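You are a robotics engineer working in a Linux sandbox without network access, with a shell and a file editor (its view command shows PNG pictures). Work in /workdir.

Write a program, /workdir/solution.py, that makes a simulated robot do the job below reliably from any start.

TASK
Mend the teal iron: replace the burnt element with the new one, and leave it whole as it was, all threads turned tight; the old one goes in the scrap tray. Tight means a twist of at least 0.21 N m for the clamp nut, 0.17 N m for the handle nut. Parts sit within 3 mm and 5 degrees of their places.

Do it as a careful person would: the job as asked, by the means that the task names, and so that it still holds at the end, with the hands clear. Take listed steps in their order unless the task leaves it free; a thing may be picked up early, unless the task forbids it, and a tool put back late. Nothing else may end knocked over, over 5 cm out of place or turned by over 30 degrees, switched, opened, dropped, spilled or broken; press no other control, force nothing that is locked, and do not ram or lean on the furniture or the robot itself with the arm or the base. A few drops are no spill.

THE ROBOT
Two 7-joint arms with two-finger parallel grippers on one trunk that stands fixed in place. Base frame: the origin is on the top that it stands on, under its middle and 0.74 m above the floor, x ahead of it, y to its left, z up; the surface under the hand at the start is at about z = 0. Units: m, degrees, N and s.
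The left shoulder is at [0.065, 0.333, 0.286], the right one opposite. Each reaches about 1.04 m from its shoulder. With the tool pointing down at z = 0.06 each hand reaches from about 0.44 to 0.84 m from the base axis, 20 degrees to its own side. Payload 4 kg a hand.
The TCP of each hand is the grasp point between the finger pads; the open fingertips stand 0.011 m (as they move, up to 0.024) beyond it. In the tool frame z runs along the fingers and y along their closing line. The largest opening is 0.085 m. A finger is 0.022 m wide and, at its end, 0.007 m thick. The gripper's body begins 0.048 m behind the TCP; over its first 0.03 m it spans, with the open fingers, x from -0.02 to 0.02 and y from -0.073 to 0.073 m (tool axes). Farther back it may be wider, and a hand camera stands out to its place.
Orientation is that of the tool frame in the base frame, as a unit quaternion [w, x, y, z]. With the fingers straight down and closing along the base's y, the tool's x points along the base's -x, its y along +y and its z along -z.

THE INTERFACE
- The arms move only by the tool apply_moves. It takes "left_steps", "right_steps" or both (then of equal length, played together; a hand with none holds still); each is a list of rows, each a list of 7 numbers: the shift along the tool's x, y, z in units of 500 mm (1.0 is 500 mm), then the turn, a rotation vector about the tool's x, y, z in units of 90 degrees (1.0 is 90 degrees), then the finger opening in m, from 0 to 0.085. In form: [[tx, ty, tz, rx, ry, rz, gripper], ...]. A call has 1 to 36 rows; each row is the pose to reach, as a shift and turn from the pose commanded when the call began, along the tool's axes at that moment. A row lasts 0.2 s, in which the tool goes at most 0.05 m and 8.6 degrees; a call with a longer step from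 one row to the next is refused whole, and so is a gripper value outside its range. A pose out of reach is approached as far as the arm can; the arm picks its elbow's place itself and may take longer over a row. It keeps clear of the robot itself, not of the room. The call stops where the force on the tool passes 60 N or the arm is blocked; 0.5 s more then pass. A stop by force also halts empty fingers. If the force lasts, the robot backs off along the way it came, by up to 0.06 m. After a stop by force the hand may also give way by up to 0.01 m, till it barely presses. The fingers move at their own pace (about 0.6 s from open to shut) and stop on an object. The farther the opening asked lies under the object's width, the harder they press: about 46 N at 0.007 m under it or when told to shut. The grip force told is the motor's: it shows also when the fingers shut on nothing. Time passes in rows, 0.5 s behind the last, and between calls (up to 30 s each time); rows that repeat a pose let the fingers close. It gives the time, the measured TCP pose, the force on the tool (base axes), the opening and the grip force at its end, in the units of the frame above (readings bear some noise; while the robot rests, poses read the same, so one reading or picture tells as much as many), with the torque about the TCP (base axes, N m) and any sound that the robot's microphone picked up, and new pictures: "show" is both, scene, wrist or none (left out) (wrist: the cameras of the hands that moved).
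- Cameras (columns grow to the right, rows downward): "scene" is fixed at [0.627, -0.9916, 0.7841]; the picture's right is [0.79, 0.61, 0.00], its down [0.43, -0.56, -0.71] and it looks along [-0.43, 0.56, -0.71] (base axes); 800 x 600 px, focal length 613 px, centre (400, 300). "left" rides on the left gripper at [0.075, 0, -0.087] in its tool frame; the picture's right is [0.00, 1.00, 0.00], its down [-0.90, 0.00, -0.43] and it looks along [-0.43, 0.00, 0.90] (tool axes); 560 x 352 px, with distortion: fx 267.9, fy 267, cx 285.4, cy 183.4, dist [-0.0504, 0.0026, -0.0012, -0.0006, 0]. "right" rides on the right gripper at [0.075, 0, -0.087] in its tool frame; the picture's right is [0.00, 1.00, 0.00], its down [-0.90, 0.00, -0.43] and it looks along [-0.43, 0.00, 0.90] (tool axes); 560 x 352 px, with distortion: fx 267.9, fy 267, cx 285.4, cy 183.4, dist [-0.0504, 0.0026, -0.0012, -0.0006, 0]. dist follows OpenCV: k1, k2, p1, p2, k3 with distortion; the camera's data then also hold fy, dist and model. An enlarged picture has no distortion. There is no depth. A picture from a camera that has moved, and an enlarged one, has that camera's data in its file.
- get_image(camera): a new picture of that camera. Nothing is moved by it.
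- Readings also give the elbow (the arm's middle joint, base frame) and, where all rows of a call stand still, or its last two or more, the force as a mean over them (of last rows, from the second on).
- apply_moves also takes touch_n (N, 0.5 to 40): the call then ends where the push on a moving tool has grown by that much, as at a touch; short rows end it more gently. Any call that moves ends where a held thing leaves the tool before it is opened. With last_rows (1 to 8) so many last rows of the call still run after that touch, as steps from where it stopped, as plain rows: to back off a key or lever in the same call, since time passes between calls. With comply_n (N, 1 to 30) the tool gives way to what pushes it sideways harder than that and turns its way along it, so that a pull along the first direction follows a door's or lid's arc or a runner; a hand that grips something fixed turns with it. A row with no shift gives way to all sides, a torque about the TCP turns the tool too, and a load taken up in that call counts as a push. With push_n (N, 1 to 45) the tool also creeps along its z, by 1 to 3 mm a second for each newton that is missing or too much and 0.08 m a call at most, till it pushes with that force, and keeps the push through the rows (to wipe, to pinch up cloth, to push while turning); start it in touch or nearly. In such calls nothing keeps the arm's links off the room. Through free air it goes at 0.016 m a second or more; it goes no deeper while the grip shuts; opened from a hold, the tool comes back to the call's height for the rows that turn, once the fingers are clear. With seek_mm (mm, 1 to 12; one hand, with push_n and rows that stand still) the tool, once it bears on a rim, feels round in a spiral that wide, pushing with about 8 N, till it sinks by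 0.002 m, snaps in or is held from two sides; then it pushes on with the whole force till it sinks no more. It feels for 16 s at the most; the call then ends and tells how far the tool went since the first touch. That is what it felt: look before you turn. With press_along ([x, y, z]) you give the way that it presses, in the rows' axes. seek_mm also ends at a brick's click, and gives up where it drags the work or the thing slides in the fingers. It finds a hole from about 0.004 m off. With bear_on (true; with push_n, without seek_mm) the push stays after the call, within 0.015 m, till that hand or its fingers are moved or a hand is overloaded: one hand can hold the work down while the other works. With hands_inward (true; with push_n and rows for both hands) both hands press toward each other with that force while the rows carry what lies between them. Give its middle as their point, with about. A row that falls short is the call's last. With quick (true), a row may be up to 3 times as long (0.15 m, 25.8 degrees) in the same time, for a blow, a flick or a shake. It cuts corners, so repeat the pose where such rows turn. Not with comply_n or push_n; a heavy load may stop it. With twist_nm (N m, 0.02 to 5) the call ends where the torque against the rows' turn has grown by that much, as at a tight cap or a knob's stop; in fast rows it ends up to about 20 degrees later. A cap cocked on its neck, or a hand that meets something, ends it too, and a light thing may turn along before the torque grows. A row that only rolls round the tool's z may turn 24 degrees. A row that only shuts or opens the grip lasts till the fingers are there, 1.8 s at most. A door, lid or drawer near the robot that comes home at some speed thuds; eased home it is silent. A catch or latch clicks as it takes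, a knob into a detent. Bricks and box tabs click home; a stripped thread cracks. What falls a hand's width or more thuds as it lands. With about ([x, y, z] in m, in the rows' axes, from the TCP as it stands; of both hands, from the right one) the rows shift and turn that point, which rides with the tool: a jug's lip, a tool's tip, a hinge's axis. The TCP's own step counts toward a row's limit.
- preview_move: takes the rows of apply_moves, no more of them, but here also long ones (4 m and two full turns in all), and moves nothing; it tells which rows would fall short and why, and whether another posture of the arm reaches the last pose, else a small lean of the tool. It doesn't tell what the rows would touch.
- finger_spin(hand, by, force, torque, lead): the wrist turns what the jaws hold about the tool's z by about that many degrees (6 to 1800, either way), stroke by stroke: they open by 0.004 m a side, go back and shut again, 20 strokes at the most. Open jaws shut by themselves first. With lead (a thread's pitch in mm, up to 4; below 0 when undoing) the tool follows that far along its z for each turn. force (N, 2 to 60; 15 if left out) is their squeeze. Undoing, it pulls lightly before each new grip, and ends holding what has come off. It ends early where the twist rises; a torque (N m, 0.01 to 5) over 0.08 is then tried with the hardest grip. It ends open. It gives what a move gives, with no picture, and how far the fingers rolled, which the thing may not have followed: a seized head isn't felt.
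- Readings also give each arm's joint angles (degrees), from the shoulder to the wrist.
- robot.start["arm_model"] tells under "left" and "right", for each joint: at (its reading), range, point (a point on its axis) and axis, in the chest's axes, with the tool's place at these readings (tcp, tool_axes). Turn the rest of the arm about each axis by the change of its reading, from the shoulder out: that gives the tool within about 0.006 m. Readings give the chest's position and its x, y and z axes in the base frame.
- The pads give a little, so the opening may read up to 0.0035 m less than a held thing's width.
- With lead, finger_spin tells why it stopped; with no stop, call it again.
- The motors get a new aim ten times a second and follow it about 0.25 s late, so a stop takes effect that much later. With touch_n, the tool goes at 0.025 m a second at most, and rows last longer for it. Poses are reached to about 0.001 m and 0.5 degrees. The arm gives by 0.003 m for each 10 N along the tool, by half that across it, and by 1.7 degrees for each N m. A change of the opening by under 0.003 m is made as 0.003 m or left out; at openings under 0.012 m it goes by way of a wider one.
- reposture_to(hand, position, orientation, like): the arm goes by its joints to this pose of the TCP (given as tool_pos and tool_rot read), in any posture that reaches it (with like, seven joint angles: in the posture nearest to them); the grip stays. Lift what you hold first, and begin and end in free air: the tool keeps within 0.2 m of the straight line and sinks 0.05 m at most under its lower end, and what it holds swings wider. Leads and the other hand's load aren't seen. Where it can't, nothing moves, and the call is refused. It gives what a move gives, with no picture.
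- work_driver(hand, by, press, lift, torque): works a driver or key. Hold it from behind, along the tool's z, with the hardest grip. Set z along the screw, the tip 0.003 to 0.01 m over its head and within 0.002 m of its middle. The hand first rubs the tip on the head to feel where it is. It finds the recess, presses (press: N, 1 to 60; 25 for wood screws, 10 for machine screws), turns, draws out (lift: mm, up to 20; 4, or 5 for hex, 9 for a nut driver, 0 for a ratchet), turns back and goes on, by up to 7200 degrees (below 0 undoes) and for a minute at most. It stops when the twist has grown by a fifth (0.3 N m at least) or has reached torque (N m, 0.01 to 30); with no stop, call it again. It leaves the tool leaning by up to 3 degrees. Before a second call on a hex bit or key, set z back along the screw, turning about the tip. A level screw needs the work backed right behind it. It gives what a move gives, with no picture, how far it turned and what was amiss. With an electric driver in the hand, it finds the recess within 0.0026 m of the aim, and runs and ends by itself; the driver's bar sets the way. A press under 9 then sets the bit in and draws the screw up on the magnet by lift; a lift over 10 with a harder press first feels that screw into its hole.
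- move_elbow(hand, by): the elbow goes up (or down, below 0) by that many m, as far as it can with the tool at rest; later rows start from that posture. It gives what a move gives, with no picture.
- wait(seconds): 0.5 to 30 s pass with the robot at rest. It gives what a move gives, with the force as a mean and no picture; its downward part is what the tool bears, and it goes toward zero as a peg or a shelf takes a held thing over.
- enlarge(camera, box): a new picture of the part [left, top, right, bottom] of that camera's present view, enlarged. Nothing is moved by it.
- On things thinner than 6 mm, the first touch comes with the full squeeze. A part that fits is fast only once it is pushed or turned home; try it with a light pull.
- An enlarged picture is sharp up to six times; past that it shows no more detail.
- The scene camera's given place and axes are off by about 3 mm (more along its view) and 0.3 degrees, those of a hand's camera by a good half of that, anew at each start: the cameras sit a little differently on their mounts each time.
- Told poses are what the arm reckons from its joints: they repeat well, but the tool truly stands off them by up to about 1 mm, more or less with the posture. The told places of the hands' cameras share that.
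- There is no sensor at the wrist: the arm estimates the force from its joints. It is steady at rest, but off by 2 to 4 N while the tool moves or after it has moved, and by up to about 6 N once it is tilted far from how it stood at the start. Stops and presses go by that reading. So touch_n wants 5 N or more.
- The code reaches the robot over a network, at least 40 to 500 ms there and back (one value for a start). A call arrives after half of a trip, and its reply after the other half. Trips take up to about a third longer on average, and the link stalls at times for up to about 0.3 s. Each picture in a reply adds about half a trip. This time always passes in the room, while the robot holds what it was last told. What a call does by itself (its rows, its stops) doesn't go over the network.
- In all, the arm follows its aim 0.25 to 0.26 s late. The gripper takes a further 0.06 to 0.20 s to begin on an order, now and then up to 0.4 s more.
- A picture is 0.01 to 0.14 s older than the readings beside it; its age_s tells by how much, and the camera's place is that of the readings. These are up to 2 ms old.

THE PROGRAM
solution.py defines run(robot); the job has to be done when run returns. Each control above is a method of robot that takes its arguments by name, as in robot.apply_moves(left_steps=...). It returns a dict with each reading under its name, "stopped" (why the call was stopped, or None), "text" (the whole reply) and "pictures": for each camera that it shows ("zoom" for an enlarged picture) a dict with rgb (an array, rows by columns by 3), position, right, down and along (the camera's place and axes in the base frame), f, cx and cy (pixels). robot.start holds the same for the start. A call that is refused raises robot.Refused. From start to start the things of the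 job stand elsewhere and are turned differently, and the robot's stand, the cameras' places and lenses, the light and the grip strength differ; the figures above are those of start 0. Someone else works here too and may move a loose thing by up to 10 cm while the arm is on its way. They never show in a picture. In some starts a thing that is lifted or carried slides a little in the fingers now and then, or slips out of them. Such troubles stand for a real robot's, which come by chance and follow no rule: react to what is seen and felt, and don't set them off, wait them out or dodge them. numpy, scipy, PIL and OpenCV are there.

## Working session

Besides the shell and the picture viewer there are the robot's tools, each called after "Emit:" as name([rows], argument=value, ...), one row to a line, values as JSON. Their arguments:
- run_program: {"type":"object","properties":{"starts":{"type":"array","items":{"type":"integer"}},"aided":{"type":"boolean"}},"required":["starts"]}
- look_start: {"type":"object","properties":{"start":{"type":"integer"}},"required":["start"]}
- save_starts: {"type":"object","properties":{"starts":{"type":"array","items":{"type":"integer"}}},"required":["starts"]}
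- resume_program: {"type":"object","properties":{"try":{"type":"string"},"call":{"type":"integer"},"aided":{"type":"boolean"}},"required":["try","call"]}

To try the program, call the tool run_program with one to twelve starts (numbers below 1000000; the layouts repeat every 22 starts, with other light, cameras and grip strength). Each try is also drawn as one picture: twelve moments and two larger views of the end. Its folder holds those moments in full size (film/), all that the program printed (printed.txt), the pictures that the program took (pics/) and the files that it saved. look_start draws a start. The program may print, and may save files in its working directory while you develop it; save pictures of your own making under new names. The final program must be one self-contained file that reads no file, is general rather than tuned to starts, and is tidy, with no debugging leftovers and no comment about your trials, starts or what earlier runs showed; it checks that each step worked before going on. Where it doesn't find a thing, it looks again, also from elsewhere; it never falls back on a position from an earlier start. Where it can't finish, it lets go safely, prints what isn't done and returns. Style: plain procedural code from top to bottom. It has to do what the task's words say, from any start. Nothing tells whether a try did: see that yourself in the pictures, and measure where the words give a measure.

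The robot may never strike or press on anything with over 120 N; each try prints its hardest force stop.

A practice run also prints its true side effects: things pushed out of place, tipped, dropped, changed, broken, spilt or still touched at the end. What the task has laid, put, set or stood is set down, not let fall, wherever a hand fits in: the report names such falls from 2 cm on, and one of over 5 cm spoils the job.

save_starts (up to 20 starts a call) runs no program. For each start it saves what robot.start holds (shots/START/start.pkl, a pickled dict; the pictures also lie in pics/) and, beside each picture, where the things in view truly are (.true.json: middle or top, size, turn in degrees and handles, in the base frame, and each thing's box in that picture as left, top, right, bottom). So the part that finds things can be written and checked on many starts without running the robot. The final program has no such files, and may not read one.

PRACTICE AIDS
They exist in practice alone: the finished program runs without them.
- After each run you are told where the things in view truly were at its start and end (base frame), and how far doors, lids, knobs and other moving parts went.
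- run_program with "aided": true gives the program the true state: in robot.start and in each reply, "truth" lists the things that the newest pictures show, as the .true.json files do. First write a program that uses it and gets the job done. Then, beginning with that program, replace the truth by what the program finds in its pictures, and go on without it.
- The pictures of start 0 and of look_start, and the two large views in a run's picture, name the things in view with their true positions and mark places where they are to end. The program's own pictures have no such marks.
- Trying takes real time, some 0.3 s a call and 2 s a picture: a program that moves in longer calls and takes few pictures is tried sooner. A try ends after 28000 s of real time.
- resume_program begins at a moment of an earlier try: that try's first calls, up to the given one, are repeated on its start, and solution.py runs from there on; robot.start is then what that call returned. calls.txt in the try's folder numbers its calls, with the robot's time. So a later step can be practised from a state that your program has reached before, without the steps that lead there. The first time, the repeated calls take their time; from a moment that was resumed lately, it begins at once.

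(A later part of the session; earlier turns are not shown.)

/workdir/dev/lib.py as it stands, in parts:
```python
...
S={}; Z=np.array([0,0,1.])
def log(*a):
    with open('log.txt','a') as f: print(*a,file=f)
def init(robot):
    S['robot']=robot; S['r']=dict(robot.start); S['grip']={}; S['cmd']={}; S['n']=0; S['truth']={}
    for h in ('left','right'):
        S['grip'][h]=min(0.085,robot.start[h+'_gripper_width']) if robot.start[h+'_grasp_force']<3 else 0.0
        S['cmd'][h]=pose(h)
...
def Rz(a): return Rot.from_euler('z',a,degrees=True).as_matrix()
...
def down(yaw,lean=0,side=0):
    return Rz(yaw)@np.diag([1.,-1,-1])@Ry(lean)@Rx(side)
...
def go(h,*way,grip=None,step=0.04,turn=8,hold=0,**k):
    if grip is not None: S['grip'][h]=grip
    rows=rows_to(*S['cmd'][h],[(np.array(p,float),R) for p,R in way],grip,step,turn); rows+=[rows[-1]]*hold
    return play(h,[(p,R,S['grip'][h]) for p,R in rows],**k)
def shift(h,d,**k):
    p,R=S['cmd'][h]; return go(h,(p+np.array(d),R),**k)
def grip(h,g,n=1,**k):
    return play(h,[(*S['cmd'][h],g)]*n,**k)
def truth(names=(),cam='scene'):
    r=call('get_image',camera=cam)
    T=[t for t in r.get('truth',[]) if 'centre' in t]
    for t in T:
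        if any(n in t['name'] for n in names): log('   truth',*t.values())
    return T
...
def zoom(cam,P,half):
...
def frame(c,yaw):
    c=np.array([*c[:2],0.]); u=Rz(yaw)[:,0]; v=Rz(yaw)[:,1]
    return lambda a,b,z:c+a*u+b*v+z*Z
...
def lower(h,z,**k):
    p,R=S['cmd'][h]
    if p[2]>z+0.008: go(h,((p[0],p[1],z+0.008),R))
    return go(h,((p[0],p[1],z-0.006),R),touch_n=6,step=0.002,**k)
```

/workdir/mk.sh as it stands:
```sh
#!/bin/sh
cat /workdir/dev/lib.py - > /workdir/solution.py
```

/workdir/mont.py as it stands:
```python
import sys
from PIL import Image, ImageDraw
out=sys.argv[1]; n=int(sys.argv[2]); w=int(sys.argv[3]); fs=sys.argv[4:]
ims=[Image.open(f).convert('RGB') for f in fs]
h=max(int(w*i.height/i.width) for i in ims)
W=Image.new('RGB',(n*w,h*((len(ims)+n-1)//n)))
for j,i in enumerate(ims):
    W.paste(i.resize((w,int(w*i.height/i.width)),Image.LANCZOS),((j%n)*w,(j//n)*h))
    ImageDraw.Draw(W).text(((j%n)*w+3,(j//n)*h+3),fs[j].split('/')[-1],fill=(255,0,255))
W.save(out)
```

```bash
cd /workdir; R=$(ls -d runs/* | tail -1); tail -42 $R/log.txt | sed 's/q\[[^]]*\]//' | cut -c1-150
```

```text
1 [459.8] r apply_  p[0.4971, -0.2861, 0.0421] F[0.5, 0.8, 0.3] T[-0.33, -0.03, 0.19] w0.058 g45.0   
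2 [461.2] r apply_  p[0.4965, -0.2872, 0.0423] F[1.5, 3.5, 0.1] T[-0.27, 0.04, 0.32] w0.058 g45.3   
3 [462.8] r apply_  p[0.4983, -0.2861, 0.0423] F[-1.2, -1.4, 0.0] T[-0.23, -0.08, 0.12] w0.058 g45.0   
4 [463.9] r apply_  p[0.4978, -0.2859, 0.0423] F[1.7, 0.2, -0.1] T[-0.11, 0.0, 0.13] w0.058 g44.6   
5 [465.7] r apply_  p[0.4975, -0.2863, 0.0621] F[1.6, -0.3, -4.3] T[0.01, 0.21, 0.08] w0.058 g45.1   
   truth burnt element [0.487, -0.276, 0.047] [0.175, 0.081, 0.023] 135.0 0 [0.036, 0.059]
7 [467.8] r apply_  p[0.4973, -0.2865, 0.0421] F[1.6, -0.6, -4.3] T[0.11, 0.13, 0.29] w0.058 g44.5   
8 [469.4] r apply_  p[0.4961, -0.2884, 0.0422] F[4.6, 0.9, -3.5] T[0.17, 0.33, 0.26] w0.058 g45.0   
9 [471.1] r apply_  p[0.4986, -0.2848, 0.0421] F[-0.1, -3.4, -2.5] T[0.17, 0.1, 0.26] w0.058 g44.8   
10 [472.3] r apply_  p[0.4975, -0.2866, 0.0422] F[2.5, 0.3, -3.3] T[0.07, 0.32, 0.16] w0.058 g44.6   
11 [474.1] r apply_  p[0.4975, -0.287, 0.0625] F[0.7, -0.7, -5.3] T[0.17, 0.01, 0.07] w0.058 g44.7   
   truth burnt element [0.487, -0.276, 0.048] [0.175, 0.081, 0.023] 135.0 0 [0.036, 0.059]
13 [476.2] r apply_  p[0.4977, -0.2872, 0.0421] F[0.9, -1.4, -2.5] T[0.14, 0.08, 0.31] w0.058 g45.4   
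14 [477.8] r apply_  p[0.496, -0.2883, 0.0423] F[4.5, 1.7, -3.9] T[0.26, 0.2, 0.24] w0.058 g44.9   
15 [479.6] r apply_  p[0.4991, -0.2849, 0.0423] F[-0.1, -2.1, -2.1] T[0.03, 0.21, 0.15] w0.058 g45.3   
16 [480.9] r apply_  p[0.4977, -0.2861, 0.0422] F[2.2, 0.4, -3.6] T[-0.05, 0.32, 0.04] w0.058 g44.5   
17 [482.7] r apply_  p[0.4976, -0.2863, 0.0619] F[0.8, 1.1, -5.2] T[-0.22, 0.1, 0.03] w0.058 g44.5   
   truth burnt element [0.487, -0.276, 0.047] [0.175, 0.081, 0.023] 135.0 0 [0.035, 0.059]
19 [484.8] r apply_  p[0.4973, -0.2867, 0.0421] F[2.4, -1.3, -4.8] T[0.11, 0.22, 0.36] w0.058 g44.8   
20 [486.4] r apply_  p[0.4958, -0.2881, 0.0426] F[6.4, 2.6, -6.5] T[0.27, 0.37, 0.26] w0.058 g44.8   
21 [488.3] r apply_  p[0.499, -0.2849, 0.0422] F[-1.2, -5.4, -2.7] T[0.14, 0.16, 0.32] w0.058 g44.8   
22 [489.7] r apply_  p[0.4977, -0.287, 0.042] F[1.8, 0.0, -3.9] T[0.09, 0.24, 0.25] w0.058 g44.9   
23 [491.5] r apply_  p[0.4973, -0.2866, 0.0625] F[1.1, -0.2, -5.5] T[0.1, -0.01, 0.05] w0.058 g45.0   
   truth burnt element [0.487, -0.276, 0.048] [0.175, 0.081, 0.023] 135.0 0 [0.036, 0.059]
25 [493.6] r apply_  p[0.4975, -0.2861, 0.0423] F[1.3, -1.4, -4.9] T[0.26, 0.17, 0.23] w0.058 g45.0   
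26 [495.2] r apply_  p[0.4956, -0.2881, 0.0425] F[4.8, 3.1, -6.7] T[0.24, 0.17, 0.23] w0.058 g44.5   
27 [497.1] r apply_  p[0.4992, -0.2852, 0.0421] F[-4.0, -6.2, -2.4] T[0.21, 0.04, 0.17] w0.058 g44.8   
28 [498.7] r apply_  p[0.4972, -0.2866, 0.0423] F[1.8, -1.6, -4.7] T[0.36, 0.25, 0.04] w0.058 g45.2   
29 [500.4] r apply_  p[0.4975, -0.2866, 0.062] F[2.3, -0.5, -5.2] T[0.05, 0.18, 0.01] w0.058 g44.3   
   truth burnt element [0.487, -0.276, 0.047] [0.175, 0.081, 0.023] 135.0 0 [0.035, 0.059]
31 [502.6] r apply_  p[0.4974, -0.2869, 0.0422] F[3.6, -1.2, -4.6] T[0.24, 0.48, 0.28] w0.058 g44.6   
32 [504.4] r apply_  p[0.4956, -0.2884, 0.0427] F[8.8, 5.6, -7.5] T[0.3, 0.23, 0.25] w0.058 g44.7   
33 [506.7] r apply_  p[0.4992, -0.2852, 0.0425] F[-6.7, -7.9, -0.2] T[0.08, -0.09, 0.28] w0.058 g44.5   
34 [508.3] r apply_  p[0.4977, -0.2868, 0.0422] F[1.2, -0.4, -3.4] T[0.16, 0.14, 0.12] w0.058 g44.9   
35 [510.0] r apply_  p[0.4978, -0.2863, 0.062] F[1.9, 0.1, -5.6] T[0.06, 0.26, -0.01] w0.058 g44.8   
   truth burnt element [0.487, -0.276, 0.047] [0.175, 0.081, 0.023] 135.0 0 [0.036, 0.059]
37 [512.2] r apply_  p[0.4974, -0.2867, 0.0421] F[0.2, 0.5, -3.1] T[0.01, 0.05, 0.29] w0.058 g44.5   
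```

```bash
cd /workdir; ./mk.sh <<'E'
def run(robot):
    init(robot); h='right'
    F=frame((0.4896,-0.2777),135); R=down(315)
    S['cmd'][h]=(F(-0.012,0,0.042),R)
    def free():
        go(h,(F(-0.012,0,0.062),R),hold=1,step=0.005)
        T=truth(['burnt'])
        if any('burnt' in t['name'] and t['centre'][2]<0.032 for t in T): return True
        go(h,(F(-0.012,0,0.042),R),hold=1,step=0.005)
    grip(h,0)
    for a in (0.004,0.007):
        for s in (1,-1): go(h,(F(-0.012+s*a,0,0.042),R),hold=2,step=0.003)
        go(h,(F(-0.012,0,0.042),R),hold=1,step=0.003)
        if free(): return
    grip(h,0.078); go(h,(F(-0.016,0.006,0.045),down(315,0,4)))
    go(h,(F(-0.016,0.006,0.028),down(315,0,4)),touch_n=5,step=0.002); zoom('scene',F(0,0,0.03),0.06)
    shift(h,(0,0,0.001)); grip(h,0,show='wrist'); zoom('scene',F(0,0,0.03),0.06); truth(['burnt','plate'])
    grip(h,0.078); go(h,(F(-0.016,0.006,0.045),down(315,0,4)),(F(-0.012,0,0.042),R)); grip(h,0); free()
    zoom('scene',F(0,0,0.04),0.1)
E
```

```text
(no output)
```

Emit:
resume_program(try="014_start4", call=219, aided=true)

```text
start 4: the program ran to its end; ended at 498 s after 28 calls; force stops 0; side effects: di plate is still touched; picture: runs/018_start4/film.png
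truly, at the start (base frame, m): new element middle [0.348, -0.031, 0.012], turned -67.0 degrees; iron hood middle [0.486, -0.275, 0.039], turned 135.0 degrees; iron handle middle [0.489, -0.278, 0.091], turned 135.0 degrees; heat knob middle [0.489, -0.278, 0.069], turned 135.0 degrees; handle nut middle [0.529, -0.318, 0.127], turned 135.0 degrees; handle nut middle [0.449, -0.238, 0.127], turned 135.0 degrees; scrap tray top [0.703, -0.429, 0.004], turned 126.0 degrees; leaflet middle [0.277, -0.542, 0.133], turned 147.0 degrees; reel pin middle [0.205, -0.057, 0.044], turned -45.0 degrees; soleplate middle [0.481, -0.27, 0.07], turned 135.0 degrees; reel pin middle [0.169, -0.022, 0.044], turned -45.0 degrees; blue reel middle [0.261, 0.091, 0.021], turned -45.0 degrees; yellow reel middle [0.208, 0.038, 0.021], turned -45.0 degrees; reel pin middle [0.134, 0.014, 0.044], turned -45.0 degrees
truly, at the end (base frame, m): new element middle [0.348, -0.031, 0.012], turned -67.0 degrees; pressure plate middle [0.482, -0.271, 0.044], turned 136.0 degrees; iron hood middle [0.36, -0.36, 0.023], turned 135.0 degrees; iron handle middle [0.624, -0.228, 0.029], turned 136.0 degrees; clamp nut middle [0.369, -0.157, 0.007], turned -161.0 degrees; heat knob middle [0.472, -0.076, 0.007], turned 135.0 degrees; handle nut middle [0.546, -0.15, 0.007], turned 12.0 degrees; handle nut middle [0.51, -0.115, 0.007], turned 7.0 degrees; burnt element middle [0.488, -0.275, 0.028], turned 135.0 degrees; scrap tray top [0.703, -0.429, 0.004], turned 126.0 degrees; soleplate middle [0.481, -0.27, 0.07], turned 135.0 degrees; scrap tray middle [0.703, -0.429, 0.011], turned 126.0 degrees; leaflet middle [0.277, -0.542, 0.133], turned 147.0 degrees; reel pin middle [0.205, -0.057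, 0.044], turned -45.0 degrees; red reel middle [0.208, 0.144, 0.021], turned -45.0 degrees; brass nut middle [0.756, -0.559, 0.007], turned -45.0 degrees
```

```bash
cd /workdir; R=$(ls -d runs/* | tail -1); tail -42 $R/log.txt | sed 's/q\[[^]]*\]//' | cut -c1-150
```

```text
1 [459.8] r apply_  p[0.4971, -0.2861, 0.0421] F[0.7, 0.7, 0.2] T[-0.3, 0.02, 0.13] w0.058 g45.0   
2 [461.4] r apply_  p[0.4959, -0.2849, 0.0423] F[2.6, -1.3, 0.2] T[-0.12, 0.15, 0.32] w0.058 g45.3   
3 [463.1] r apply_  p[0.4988, -0.2879, 0.0423] F[-2.6, 4.1, 1.7] T[-0.21, 0.22, 0.27] w0.058 g45.0   
4 [464.5] r apply_  p[0.4978, -0.2873, 0.0422] F[-0.1, 0.4, 0.1] T[-0.11, 0.02, 0.2] w0.058 g45.1   
5 [466.2] r apply_  p[0.4972, -0.2865, 0.0619] F[-0.1, 0.6, -6.4] T[-0.07, -0.03, 0.06] w0.058 g44.9   
   truth burnt element [0.487, -0.276, 0.047] [0.175, 0.081, 0.023] 135.0 0 [0.035, 0.059]
7 [468.4] r apply_  p[0.4979, -0.2866, 0.0422] F[0.6, 0.3, -3.4] T[0.02, -0.02, 0.26] w0.058 g45.0   
8 [470.2] r apply_  p[0.4945, -0.284, 0.0423] F[4.3, -3.8, -5.5] T[0.19, 0.01, 0.28] w0.058 g45.0   
9 [472.3] r apply_  p[0.4986, -0.2884, 0.0423] F[-5.6, 6.2, -2.2] T[-0.14, 0.05, 0.21] w0.058 g44.4   
10 [473.9] r apply_  p[0.4976, -0.2862, 0.0424] F[0.7, -0.6, -3.9] T[0.22, 0.05, 0.27] w0.058 g45.5   
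11 [475.6] r apply_  p[0.4973, -0.2864, 0.0617] F[1.5, -0.8, -7.1] T[0.18, 0.16, -0.04] w0.058 g44.4   
   truth burnt element [0.487, -0.276, 0.047] [0.175, 0.081, 0.023] 135.0 0 [0.035, 0.059]
13 [477.8] r apply_  p[0.4972, -0.2866, 0.0423] F[1.7, -1.3, -4.3] T[0.28, 0.16, 0.34] w0.058 g45.1   
14 [479.1] r apply_  p[0.4972, -0.2866, 0.0424] F[1.9, -1.3, -0.9] T[0.23, 0.15, 0.32] w0.0788 g0.1   
15 [480.1] r apply_  p[0.4955, -0.2936, 0.0455] F[2.7, 0.4, -1.7] T[-0.01, 0.27, 0.18] w0.0788 g0.0   
16 [482.7] r apply_ {'touch_n': 5} p[0.4965, -0.2934, 0.0325] F[0.6, -0.1, 0.5] T[0.05, 0.02, 0.33] w0.0788 g0.1  stopped in row 9 (right hand): the f
19 [484.4] r apply_  p[0.4964, -0.2936, 0.0333] F[1.1, -0.9, -1.0] T[0.16, 0.11, 0.29] w0.0788 g0.1   
20 [490.2] r apply_ {'show': 'wrist'} p[0.4969, -0.2941, 0.036] F[-0.9, -1.8, 7.5] T[-0.42, 0.42, -0.1] w0.0671 g44.4   
   truth pressure plate [0.481, -0.272, 0.025] [0.153, 0.058, 0.011] 135.0 0 [0.019, 0.03]
   truth burnt element [0.488, -0.275, 0.028] [0.175, 0.081, 0.023] 135.0 0 [0.016, 0.039]
   truth soleplate [0.482, -0.27, 0.07] [0.209, 0.112, 0.124] 135.0 0 [0.008, 0.132]
23 [492.7] r apply_  p[0.4967, -0.2943, 0.036] F[1.3, 0.0, -0.9] T[0.12, 0.19, 0.14] w0.078 g0.1   
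24 [493.9] r apply_  p[0.4971, -0.286, 0.0422] F[0.1, -1.2, -2.6] T[0.3, -0.07, 0.08] w0.078 g0.0   
25 [495.7] r apply_  p[0.4972, -0.2865, 0.0419] F[0.3, -1.8, -1.0] T[0.38, 0.17, 0.11] w0.058 g45.0   
26 [497.5] r apply_  p[0.4973, -0.2867, 0.0618] F[0.6, -1.7, -6.1] T[0.25, -0.08, -0.01] w0.058 g45.0   
   truth burnt element [0.488, -0.275, 0.028] [0.175, 0.081, 0.023] 135.0 0 [0.016, 0.039]
```

```bash
cd /workdir; ./mk.sh <<'E'
def run(robot):
    init(robot); h='right'
    F=frame((0.4896,-0.2777),135); R=down(315)
    S['cmd'][h]=(F(-0.012,0,0.042),R)
    grip(h,0.076); go(h,(F(-0.016,0.006,0.045),down(315,0,4)))
    go(h,(F(-0.016,0.006,0.028),down(315,0,4)),touch_n=5,step=0.002)
    shift(h,(0,0,0.001)); grip(h,0.062,n=4)
    grip(h,0.072); go(h,(F(-0.016,0.006,0.045),down(315,0,4)),(F(-0.012,0,0.042),R)); grip(h,0)
    zoom(h,F(-0.02,0,0.03),0.07)
    shift(h,(0,0,0.13),step=0.015,hold=2); truth(['burnt'])
    go(h,(F(0.22,0.07,0.172),R),step=0.02); lower(h,0.023); grip(h,0.072); shift(h,(0,0,0.18))
    def pinch(G,yaw,z):
        R=down(yaw,12); return G(-0.078,0,z+0.0065)-R[:,2]*0.023,R
    p,R=pinch(F,135,0.016)
    go(h,(F(0,0,0.22),down(315)),(F(0,0,0.22),down(405)),(p+Z*0.15,R),grip=0.048); zoom(h,F(-0.02,0,0.02),0.14)
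    go(h,(p+Z*0.11-R[:,2]*0.0,R),(p+Z*0.01,R),(p,R),step=0.015,hold=2); grip(h,0); zoom(h,F(-0.03,0,0.02),0.09); zoom('scene',F(-0.05,0,0.09),0.1)
    shift(h,(0,0,0.13),step=0.015,hold=2); zoom(h,F(-0.03,0,0.15),0.09); zoom('scene',F(0,0,0.09),0.14); truth(['burnt'])
    p,R=pinch(frame((0.703,-0.429),36),36,0.004)
    go(h,(p+Z*0.15,R),step=0.03); lower(h,p[2]); grip(h,0.048); shift(h,(0,0,0.18)); truth(['burnt'])
    G=frame(np.array([0.348,-0.031])-0.002*Rz(-67)[:2,0],-67)
    p,R=pinch(G,-67,0)
    go(h,(F(0,0,0.22),down(315)),(p+Z*0.15,R)); zoom(h,G(-0.02,0,0),0.14)
    go(h,(p,R),step=0.02,hold=2); zoom(h,G(-0.03,0,0),0.09); grip(h,0); zoom(h,G(-0.03,0,0),0.09)
    shift(h,(0,0,0.16),step=0.02)
    p,R=pinch(F,135,0.016)
    go(h,(F(0.03,0,0.2),down(30,12)),(p+Z*0.13,R),step=0.03,turn=6,hold=2); zoom(h,F(-0.03,0,0.15),0.09); zoom('scene',F(0,0,0.14),0.1); truth(['new'])
    go(h,(p+Z*0.10,R),step=0.002,touch_n=5); zoom(h,F(-0.03,0,0.13),0.09); zoom('scene',F(0,0,0.13),0.1); truth(['new'])
E
```

```text
(no output)
```

Emit:
resume_program(try="014_start4", call=219, aided=true)

```text
start 4: the program ran to its end; ended at 546 s after 49 calls; force stops 0; side effects: di element is still touched; picture: runs/019_start4/film.png
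truly, at the start (base frame, m): new element middle [0.348, -0.031, 0.012], turned -67.0 degrees; iron hood middle [0.486, -0.275, 0.039], turned 135.0 degrees; iron handle middle [0.489, -0.278, 0.091], turned 135.0 degrees; heat knob middle [0.489, -0.278, 0.069], turned 135.0 degrees; handle nut middle [0.529, -0.318, 0.127], turned 135.0 degrees; handle nut middle [0.449, -0.238, 0.127], turned 135.0 degrees; scrap tray top [0.703, -0.429, 0.004], turned 126.0 degrees; leaflet middle [0.277, -0.542, 0.133], turned 147.0 degrees; reel pin middle [0.205, -0.057, 0.044], turned -45.0 degrees; soleplate middle [0.481, -0.27, 0.07], turned 135.0 degrees; reel pin middle [0.169, -0.022, 0.044], turned -45.0 degrees; blue reel middle [0.261, 0.091, 0.021], turned -45.0 degrees; yellow reel middle [0.208, 0.038, 0.021], turned -45.0 degrees; reel pin middle [0.134, 0.014, 0.044], turned -45.0 degrees
truly, at the end (base frame, m): new element middle [0.488, -0.275, 0.128], turned 135.0 degrees; pressure plate middle [0.268, -0.155, 0.009], turned 135.0 degrees; iron hood middle [0.36, -0.36, 0.023], turned 135.0 degrees; iron handle middle [0.624, -0.228, 0.029], turned 136.0 degrees; clamp nut middle [0.369, -0.157, 0.007], turned -161.0 degrees; heat knob middle [0.472, -0.076, 0.007], turned 135.0 degrees; handle nut middle [0.546, -0.15, 0.007], turned 12.0 degrees; handle nut middle [0.51, -0.115, 0.007], turned 7.0 degrees; burnt element middle [0.276, -0.159, 0.012], turned 135.0 degrees; scrap tray top [0.696, -0.42, 0.004], turned 123.0 degrees; soleplate middle [0.481, -0.269, 0.07], turned 135.0 degrees; scrap tray middle [0.696, -0.42, 0.011], turned 123.0 degrees; brass nut middle [0.756, -0.559, 0.007], turned -45.0 degrees; grip pillar middle [0.706, -0.609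, 0.023], turned -45.0 degrees; leaflet middle [0.277, -0.542, 0.133], turned 147.0 degrees; cockerel latch middle [0.834, -0.496, 0.037], turned 135.0 degrees
```

```bash
cd /workdir; R=$(ls -d runs/* | tail -1); cat $R/log.txt | sed 's/q\[[^]]*\]//;s/T\[[^]]*\]//' | cut -c1-130; python3 mont.py pics/m.png 3 510 $(ls $R/pics/*zoom.png | tail -13| head -12)
```

```text
1 [459.6] r apply_  p[0.4972, -0.286, 0.0423] F[0.8, 0.8, 0.5]  w0.0767 g0.1   
2 [460.6] r apply_  p[0.4959, -0.2937, 0.0448] F[1.3, 0.1, 0.5]  w0.0767 g0.1   
3 [463.2] r apply_ {'touch_n': 5} p[0.4965, -0.2936, 0.033] F[0.7, -0.2, 0.8]  w0.0767 g0.7  stopped in row 9 (right hand): the fo
4 [464.2] r apply_  p[0.4965, -0.2939, 0.0341] F[0.5, -0.5, -0.9]  w0.0767 g0.0   
5 [470.6] r apply_  p[0.4965, -0.294, 0.0357] F[1.3, -0.5, 2.5]  w0.0671 g18.3   
6 [472.2] r apply_  p[0.4958, -0.2937, 0.0341] F[1.3, -0.1, 0.3]  w0.0728 g0.1   
7 [473.4] r apply_  p[0.4973, -0.2869, 0.0422] F[0.6, -1.4, -1.3]  w0.0728 g0.1   
8 [475.2] r apply_  p[0.4973, -0.2869, 0.0419] F[-1.7, -1.4, -0.8]  w0.058 g44.6   
10 [478.6] r apply_  p[0.497, -0.2864, 0.1718] F[0.6, -0.6, -5.7]  w0.058 g44.6   
   truth burnt element [0.488, -0.274, 0.157] [0.175, 0.081, 0.023] 135.0 0 [0.146, 0.169]
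12 [482.3] r apply_  p[0.2834, -0.1714, 0.171] F[1.0, 1.4, -5.2]  w0.058 g44.8   
13 [483.9] r apply_  p[0.2837, -0.1716, 0.0293] F[2.6, -0.8, -5.5]  w0.058 g44.2   
14 [485.6] r apply_ {'touch_n': 6} p[0.2842, -0.1714, 0.0259] F[2.3, 0.3, -4.0]  w0.058 g44.7  stopped in row 5 (right hand): the 
15 [486.8] r apply_  p[0.2843, -0.1713, 0.0259] F[2.6, 0.6, -1.9]  w0.0728 g0.1   
16 [488.5] r apply_  p[0.284, -0.1714, 0.2059] F[3.6, -1.6, -0.7]  w0.0728 g0.0   
17 [495.3] r apply_  p[0.5485, -0.3362, 0.1956] F[2.6, -1.2, 0.1]  w0.0489 g0.1   
19 [499.0] r apply_  p[0.548, -0.3359, 0.0453] F[2.7, -2.5, -0.4]  w0.0489 g0.0   
20 [500.6] r apply_  p[0.5481, -0.336, 0.0454] F[2.6, -2.5, -0.5]  w0.0 g35.2   
24 [504.8] r apply_  p[0.5485, -0.3355, 0.1753] F[1.4, 0.8, -1.1]  w0.0 g35.9   
   truth burnt element [0.276, -0.159, 0.012] [0.175, 0.081, 0.023] 135.0 0 [0.0, 0.023]
28 [509.4] r apply_  p[0.6364, -0.4773, 0.1836] F[1.0, -0.3, -3.3]  w0.0 g36.4   
29 [510.9] r apply_  p[0.637, -0.4769, 0.0416] F[1.1, -0.3, -0.3]  w0.0 g36.5   
30 [513.3] r apply_ {'touch_n': 6} p[0.6362, -0.4774, 0.0296] F[0.3, 0.4, 3.3]  w0.0 g34.9   
31 [514.8] r apply_  p[0.6364, -0.4775, 0.0275] F[1.4, 0.4, 0.0]  w0.0484 g0.0   
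32 [516.6] r apply_  p[0.6359, -0.477, 0.2081] F[1.6, 0.0, -1.7]  w0.0484 g0.1   
   truth burnt element [0.276, -0.159, 0.012] [0.175, 0.081, 0.023] 135.0 0 [0.0, 0.023]
34 [522.7] r apply_  p[0.3148, 0.0471, 0.1788] F[1.4, -1.0, -1.6]  w0.0484 g0.1   
36 [526.6] r apply_  p[0.3145, 0.0472, 0.0294] F[-0.2, -1.2, -0.7]  w0.0484 g0.1   
38 [528.4] r apply_  p[0.3144, 0.047, 0.0292] F[-0.6, -1.2, -0.2]  w0.0359 g44.8   
40 [531.1] r apply_  p[0.3144, 0.0471, 0.1894] F[0.2, 1.2, -1.9]  w0.0359 g44.7   
41 [539.1] r apply_  p[0.5482, -0.3358, 0.1757] F[3.5, -0.2, -1.0]  w0.0359 g44.7   
42 [540.0] r apply_  p[0.5481, -0.3358, 0.1759] F[3.5, -0.1, -1.0]  w0.0359 g45.0   
   truth new element [0.488, -0.276, 0.158] [0.175, 0.081, 0.023] 135.0 0 [0.146, 0.17]
46 [545.0] r apply_ {'touch_n': 5} p[0.5484, -0.3353, 0.1454] F[2.0, -2.6, 0.2]  w0.0359 g45.3   
   truth new element [0.488, -0.275, 0.128] [0.175, 0.081, 0.023] 135.0 0 [0.116, 0.14]
```

View /workdir/pics/m.png

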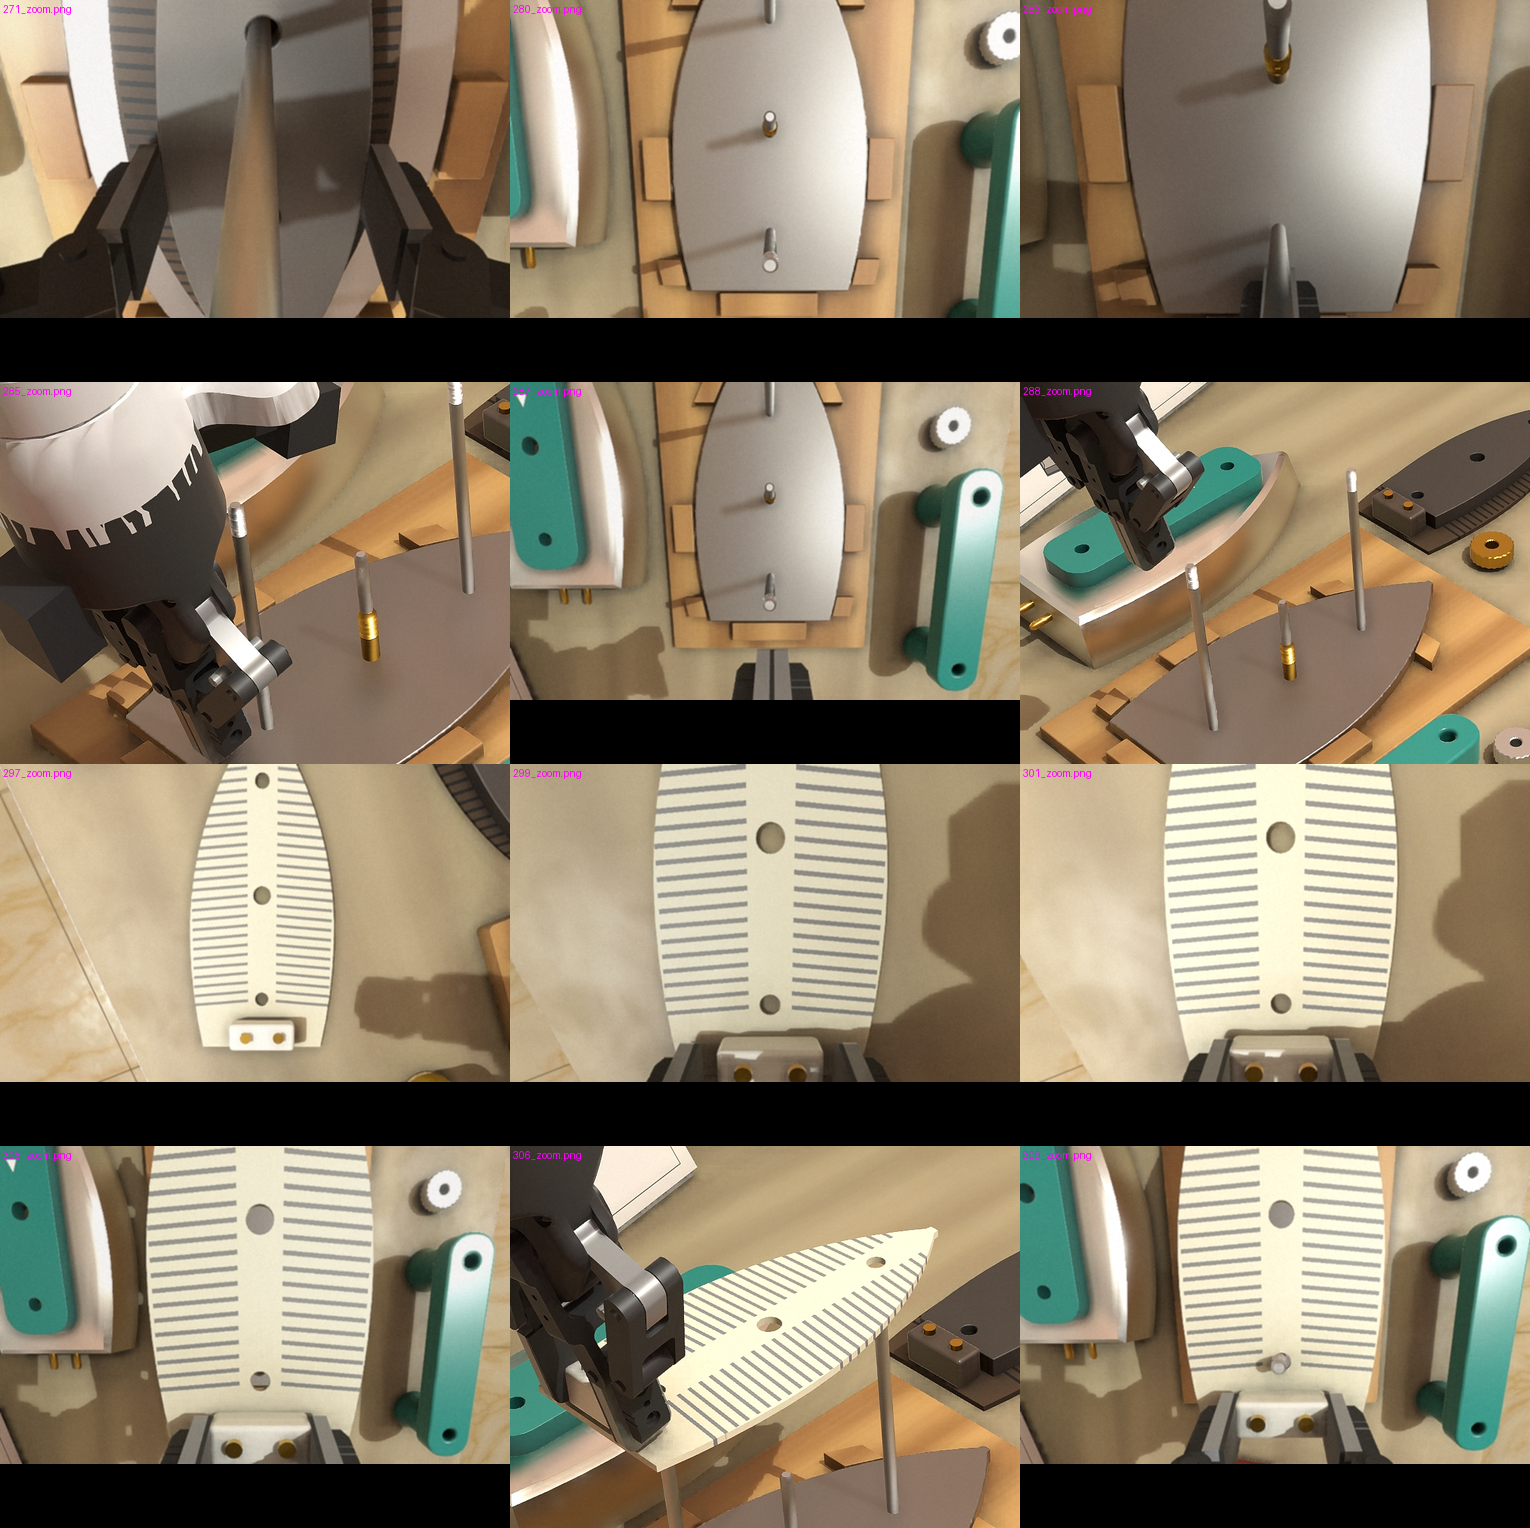

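```bash
cd /workdir; ./mk.sh <<'E'
def run(robot):
    init(robot); h='right'
    F=frame((0.4896,-0.2777),135)
    S['cmd'][h]=(F(-0.012,0,0.042),down(315))
    grip(h,0); shift(h,(0,0,0.13),step=0.02)
    c=F(0.1,-0.04,0.19); go(h,(c,down(315)),step=0.02)
    go(h,(c,down(45)),(c,down(135)),turn=6)
    c=F(0.10,-0.06,0.17); go(h,(c,down(135)),hold=2)
    G=frame(c,135)
    R=down(135,-60); p=G(0.062,0,0.17-0.042+0.031)-R[:,2]*0.023
    go('left',(p+Z*0.08-R[:,2]*0.1,down(170,-20)),(p-R[:,2]*0.06,R),grip=0.048); go('left',(p,R),step=0.015,hold=2)
    zoom('scene',G(0.05,0,0.2),0.12)
    grip('left',0); zoom('scene',G(0.0,0,0.16),0.1)
    for i in range(14):
        shift(h,(0,0,0.0015),hold=2)
        T=[t for t in truth() if 'burnt' in t['name'] or 'pressure' in t['name']]
        log('    left F',S['r']['left_wrist_force'],S['r']['left_ft_torque'],[(t['centre'][2],t['tilt']) for t in T])
    zoom('scene',G(0.0,0,0.16),0.1)
E
```

```text
(no output)
```

Emit:
resume_program(try="014_start4", call=219, aided=true)

```text
start 4: the program ran to its end; ended at 508 s after 40 calls; force stops 0; side effects: di burnt is still touched; di plate is still touched; picture: runs/020_start4/film.png
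truly, at the start (base frame, m): new element middle [0.348, -0.031, 0.012], turned -67.0 degrees; iron hood middle [0.486, -0.275, 0.039], turned 135.0 degrees; iron handle middle [0.489, -0.278, 0.091], turned 135.0 degrees; heat knob middle [0.489, -0.278, 0.069], turned 135.0 degrees; handle nut middle [0.529, -0.318, 0.127], turned 135.0 degrees; handle nut middle [0.449, -0.238, 0.127], turned 135.0 degrees; scrap tray top [0.703, -0.429, 0.004], turned 126.0 degrees; leaflet middle [0.277, -0.542, 0.133], turned 147.0 degrees; reel pin middle [0.205, -0.057, 0.044], turned -45.0 degrees; soleplate middle [0.481, -0.27, 0.07], turned 135.0 degrees; reel pin middle [0.169, -0.022, 0.044], turned -45.0 degrees; blue reel middle [0.261, 0.091, 0.021], turned -45.0 degrees; yellow reel middle [0.208, 0.038, 0.021], turned -45.0 degrees; reel pin middle [0.134, 0.014, 0.044], turned -45.0 degrees
truly, at the end (base frame, m): new element middle [0.348, -0.031, 0.012], turned -67.0 degrees; pressure plate middle [0.476, -0.181, 0.173], turned -46.0 degrees; iron hood middle [0.36, -0.36, 0.023], turned 135.0 degrees; iron handle middle [0.624, -0.228, 0.029], turned 136.0 degrees; clamp nut middle [0.369, -0.157, 0.007], turned -161.0 degrees; heat knob middle [0.472, -0.076, 0.007], turned 135.0 degrees; handle nut middle [0.546, -0.15, 0.007], turned 12.0 degrees; handle nut middle [0.51, -0.115, 0.007], turned 7.0 degrees; burnt element middle [0.471, -0.176, 0.154], turned -46.0 degrees; scrap tray top [0.703, -0.429, 0.004], turned 126.0 degrees; soleplate middle [0.48, -0.269, 0.07], turned 135.0 degrees; reel pin middle [0.205, -0.057, 0.044], turned -45.0 degrees; reel pin middle [0.169, -0.022, 0.044], turned -45.0 degrees; yellow reel middle [0.208, 0.038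, 0.021], turned -45.0 degrees; blue reel middle [0.261, 0.091, 0.021], turned -45.0 degrees; green reel middle [0.155, 0.091, 0.021], turned -45.0 degrees
```

```bash
cd /workdir; R=$(ls -d runs/* | tail -1); tail -32 $R/log.txt | sed 's/q\[[^]]*\]//;s/apply_//' | cut -c1-130; python3 mont.py pics/m.png 3 510 $(ls $R/pics/*zoom.png | tail -4| head -3)
```

```text
5 [472.5] r   p[0.4603, -0.165, 0.1701] F[1.7, 0.5, -5.5] T[-0.04, 0.13, 0.09] w0.058 g44.7   
6 [477.9] l   p[0.3663, -0.0705, 0.2007] F[-0.5, 1.4, 1.2] T[0.12, -0.01, -0.13] w0.0484 g0.1   
7 [480.6] l   p[0.4031, -0.1067, 0.17] F[-0.1, 1.0, -0.3] T[-0.06, 0.0, 0.03] w0.0484 g0.0   
10 [482.8] l   p[0.4026, -0.1062, 0.1706] F[-0.9, 1.1, 0.0] T[0.03, 0.01, -0.09] w0.0359 g45.1   
12 [484.6] r   p[0.4613, -0.165, 0.1717] F[2.7, 0.6, -6.1] T[-0.03, 0.31, 0.09] w0.058 g44.7   
    left F [-0.8, 1.0, 0.0] [0.04, 0.02, -0.09] [(0.154, 0), (0.155, 0)]
14 [486.3] r   p[0.4611, -0.1649, 0.1732] F[3.0, 0.7, -5.8] T[0.02, 0.44, 0.08] w0.058 g44.7   
    left F [-0.8, 1.0, 0.0] [0.04, 0.02, -0.09] [(0.155, 0), (0.155, 0)]
16 [488.1] r   p[0.4609, -0.1651, 0.1752] F[3.1, 0.1, -5.6] T[0.06, 0.44, 0.05] w0.058 g44.7   
    left F [-0.7, 1.0, 0.0] [0.03, 0.03, -0.1] [(0.157, 0), (0.155, 0)]
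18 [489.9] r   p[0.4607, -0.1651, 0.1763] F[2.9, 0.4, -5.3] T[0.01, 0.37, 0.06] w0.058 g45.0   
    left F [-0.7, 1.1, 0.1] [0.03, 0.03, -0.12] [(0.158, 0), (0.155, 0)]
20 [491.6] r   p[0.4606, -0.1653, 0.1778] F[2.4, 0.5, -5.5] T[0.0, 0.28, 0.02] w0.058 g44.3   
    left F [-0.7, 1.1, 0.0] [0.03, 0.02, -0.1] [(0.16, 0), (0.155, 0)]
22 [493.4] r   p[0.4603, -0.1652, 0.1791] F[2.1, 0.2, -5.5] T[0.02, 0.27, 0.01] w0.058 g44.9   
    left F [-0.7, 1.1, 0.1] [0.03, 0.05, -0.1] [(0.161, 0), (0.155, 0)]
24 [495.1] r   p[0.4605, -0.1652, 0.1806] F[1.6, 0.2, -6.5] T[0.03, 0.17, 0.03] w0.058 g44.8   
    left F [-0.7, 1.1, 0.1] [0.03, 0.02, -0.09] [(0.163, 0), (0.155, 0)]
26 [496.9] r   p[0.4603, -0.1652, 0.1822] F[1.5, -0.4, -6.1] T[0.09, 0.22, 0.03] w0.058 g44.8   
    left F [-0.7, 1.1, 0.1] [0.03, 0.02, -0.1] [(0.164, 0), (0.155, 0)]
28 [498.6] r   p[0.4605, -0.1653, 0.1834] F[1.9, -0.8, -5.8] T[0.17, 0.25, 0.02] w0.058 g44.6   
    left F [-0.6, 1.1, 0.1] [0.04, 0.04, -0.13] [(0.166, 0), (0.155, 0)]
30 [500.4] r   p[0.4606, -0.1651, 0.1852] F[2.1, -0.4, -6.0] T[0.11, 0.25, -0.03] w0.058 g44.9   
    left F [-0.6, 1.1, 0.0] [0.04, 0.02, -0.14] [(0.167, 0), (0.155, 0)]
32 [502.2] r   p[0.4608, -0.1651, 0.1868] F[2.7, -0.8, -6.1] T[0.18, 0.32, -0.02] w0.058 g45.2   
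    left F [-0.6, 1.1, 0.0] [0.04, 0.02, -0.11] [(0.169, 0), (0.155, 0)]
34 [503.9] r   p[0.4606, -0.1651, 0.1884] F[2.0, -0.8, -6.4] T[0.17, 0.25, -0.04] w0.058 g44.6   
    left F [-0.6, 1.1, 0.0] [0.02, 0.03, -0.11] [(0.17, 0), (0.154, 0)]
36 [505.7] r   p[0.4605, -0.1653, 0.1895] F[1.7, -0.5, -6.2] T[0.09, 0.16, 0.02] w0.058 g44.6   
    left F [-0.6, 1.1, 0.0] [0.04, 0.02, -0.12] [(0.172, 0), (0.154, 0)]
38 [507.4] r   p[0.4604, -0.1654, 0.1911] F[1.4, -1.0, -6.2] T[0.14, 0.11, 0.06] w0.058 g45.1   
    left F [-0.6, 1.1, 0.0] [0.04, 0.02, -0.13] [(0.173, 0), (0.154, 0)]
```

View /workdir/pics/m.png

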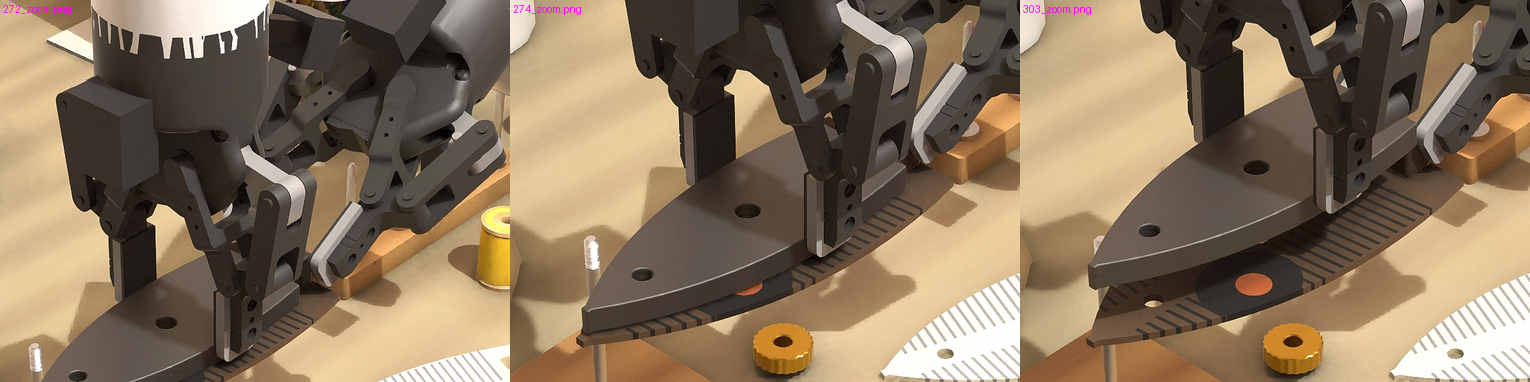

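```bash
cd /workdir; ./mk.sh <<'E'
def run(robot):
    init(robot); h='right'
    F=frame((0.4896,-0.2777),135); R=down(315)
    S['cmd'][h]=(F(-0.012,0,0.042),R)
    def free(tag):
        grip(h,0); go(h,(F(-0.012,0,0.057),R),hold=1,step=0.005)
        T=truth()
        log('>>',tag,[t['centre'] for t in T if 'burnt' in t['name'] or 'pressure' in t['name']])
        go(h,(F(-0.012,0,0.0415),R),hold=1,step=0.005)
    def pinch(s,g):
        Q=down(315,0,4*s)
        grip(h,0.076); go(h,(F(-0.016,0.006*s,0.045),Q))
        go(h,(F(-0.016,0.006*s,0.028),Q),touch_n=5,step=0.002)
        shift(h,(0,0,0.001)); zoom(h,F(-0.03,0,0.02),0.06); grip(h,g); zoom(h,F(-0.03,0,0.02),0.06)
        grip(h,0.076); zoom(h,F(-0.03,0,0.02),0.06); go(h,(F(-0.016,0.006*s,0.045),Q),(F(-0.012,0,0.042),R))
    pinch(1,0); free('hard')
    grip(h,0.07); free('again')
    go(h,(F(-0.012,0,0.036),R),hold=3,step=0.002); go(h,(F(-0.012,0,0.042),R)); free('pressed')
    pinch(-1,0); free('other side')
E
```

```text
(no output)
```

Emit:
resume_program(try="014_start4", call=219, aided=true)

```text
start 4: the program ran to its end; ended at 516 s after 39 calls; force stops 0; side effects: di plate is still touched; picture: runs/021_start4/film.png
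truly, at the start (base frame, m): new element middle [0.348, -0.031, 0.012], turned -67.0 degrees; iron hood middle [0.486, -0.275, 0.039], turned 135.0 degrees; iron handle middle [0.489, -0.278, 0.091], turned 135.0 degrees; heat knob middle [0.489, -0.278, 0.069], turned 135.0 degrees; handle nut middle [0.529, -0.318, 0.127], turned 135.0 degrees; handle nut middle [0.449, -0.238, 0.127], turned 135.0 degrees; scrap tray top [0.703, -0.429, 0.004], turned 126.0 degrees; leaflet middle [0.277, -0.542, 0.133], turned 147.0 degrees; reel pin middle [0.205, -0.057, 0.044], turned -45.0 degrees; soleplate middle [0.481, -0.27, 0.07], turned 135.0 degrees; reel pin middle [0.169, -0.022, 0.044], turned -45.0 degrees; blue reel middle [0.261, 0.091, 0.021], turned -45.0 degrees; yellow reel middle [0.208, 0.038, 0.021], turned -45.0 degrees; reel pin middle [0.134, 0.014, 0.044], turned -45.0 degrees
truly, at the end (base frame, m): new element middle [0.348, -0.031, 0.012], turned -67.0 degrees; pressure plate middle [0.483, -0.271, 0.024], turned 134.0 degrees; iron hood middle [0.36, -0.36, 0.023], turned 135.0 degrees; iron handle middle [0.624, -0.228, 0.029], turned 136.0 degrees; clamp nut middle [0.369, -0.157, 0.007], turned -161.0 degrees; heat knob middle [0.472, -0.076, 0.007], turned 135.0 degrees; handle nut middle [0.546, -0.15, 0.007], turned 12.0 degrees; handle nut middle [0.51, -0.115, 0.007], turned 7.0 degrees; burnt element middle [0.488, -0.278, 0.027], turned 134.0 degrees; scrap tray top [0.703, -0.429, 0.004], turned 126.0 degrees; soleplate middle [0.482, -0.27, 0.07], turned 134.0 degrees; scrap tray middle [0.703, -0.429, 0.011], turned 126.0 degrees; leaflet middle [0.277, -0.542, 0.133], turned 147.0 degrees; reel pin middle [0.205, -0.057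, 0.044], turned -45.0 degrees; red reel middle [0.208, 0.144, 0.021], turned -45.0 degrees; brass nut middle [0.756, -0.559, 0.007], turned -45.0 degrees
```

```bash
cd /workdir; R=$(ls -d runs/* | tail -1); cat $R/log.txt | sed 's/q\[[^]]*\]//;s/apply_//;s/T\[[^]]*\]//' | cut -c1-100; python3 mont.py pics/m.png 3 510 $(ls $R/pics/*zoom.png | tail -7| head -6)
```

```text
1 [459.6] r   p[0.4972, -0.286, 0.0423] F[0.8, 0.8, 0.5]  w0.0767 g0.1   
2 [460.6] r   p[0.4959, -0.2937, 0.0448] F[1.3, 0.1, 0.5]  w0.0767 g0.1   
3 [463.2] r  {'touch_n': 5} p[0.4964, -0.2938, 0.0331] F[1.3, 1.3, 0.9]  w0.0767 g0.6  stopped in ro
4 [464.2] r   p[0.4964, -0.2941, 0.0341] F[1.3, 0.7, -1.0]  w0.0767 g0.0   
6 [470.4] r   p[0.4968, -0.2944, 0.0361] F[2.3, 0.2, 3.4]  w0.0676 g45.0   
8 [472.9] r   p[0.4969, -0.2949, 0.0361] F[2.4, 0.7, -1.1]  w0.0759 g0.1   
10 [474.5] r   p[0.4979, -0.2867, 0.0423] F[0.8, 0.1, -0.7]  w0.0759 g0.1   
11 [476.4] r   p[0.4972, -0.2868, 0.0418] F[-0.3, -1.7, 0.0]  w0.058 g44.7   
12 [477.9] r   p[0.4973, -0.2863, 0.057] F[-0.8, -1.6, -5.7]  w0.058 g44.8   
>> hard [[0.482, -0.271, 0.039], [0.489, -0.275, 0.043]]
14 [480.1] r   p[0.4972, -0.2866, 0.042] F[-0.5, -1.1, -3.8]  w0.058 g44.8   
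15 [481.4] r   p[0.4979, -0.2863, 0.0414] F[-0.6, -0.7, -0.6]  w0.0707 g0.1   
16 [483.3] r   p[0.4974, -0.2867, 0.0418] F[-0.7, -2.3, -0.5]  w0.058 g44.5   
17 [485.1] r   p[0.497, -0.2864, 0.0554] F[0.6, -1.1, -7.0]  w0.058 g45.1   
>> again [[0.481, -0.271, 0.038], [0.489, -0.275, 0.041]]
19 [487.2] r   p[0.4974, -0.2866, 0.0417] F[0.2, -1.0, -3.7]  w0.058 g44.9   
20 [489.2] r   p[0.4975, -0.2865, 0.0416] F[-3.1, -2.0, 7.0]  w0.058 g45.0   
21 [490.1] r   p[0.4974, -0.2865, 0.0416] F[0.4, -1.6, -2.8]  w0.058 g44.8   
22 [491.1] r   p[0.4974, -0.2865, 0.0416] F[0.3, -1.2, -3.7]  w0.058 g44.4   
23 [492.7] r   p[0.4972, -0.2865, 0.0569] F[-1.3, -1.4, -5.3]  w0.058 g44.5   
>> pressed [[0.481, -0.271, 0.04], [0.489, -0.275, 0.043]]
25 [494.8] r   p[0.4975, -0.2866, 0.0416] F[-0.7, -2.4, -4.2]  w0.058 g44.9   
26 [496.0] r   p[0.498, -0.286, 0.0411] F[0.3, -1.3, -1.1]  w0.0767 g0.1   
27 [496.9] r   p[0.5045, -0.2853, 0.0449] F[1.0, -0.9, -0.6]  w0.0767 g0.0   
28 [499.8] r  {'touch_n': 5} p[0.5048, -0.2852, 0.0328] F[1.3, -1.0, 1.2]  w0.0767 g0.3  stopped in 
29 [500.7] r   p[0.505, -0.285, 0.033] F[2.0, -0.4, -0.9]  w0.0767 g0.5   
31 [506.9] r   p[0.5055, -0.2856, 0.036] F[-1.4, -2.4, 6.3]  w0.0668 g44.7   
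33 [508.9] r   p[0.5052, -0.2859, 0.0358] F[0.7, -0.6, -0.5]  w0.0767 g0.0   
35 [510.4] r   p[0.4979, -0.2855, 0.0408] F[1.8, -1.2, -0.1]  w0.0767 g0.1   
36 [512.3] r   p[0.4978, -0.2859, 0.0408] F[1.4, -1.1, 0.3]  w0.058 g44.4   
37 [513.8] r   p[0.4985, -0.2857, 0.0561] F[1.0, 1.9, -5.7]  w0.058 g44.8   
>> other side [[0.484, -0.271, 0.04], [0.488, -0.278, 0.028]]
39 [516.0] r   p[0.4981, -0.286, 0.041] F[1.4, -0.8, -3.2]  w0.058 g45.3   
```

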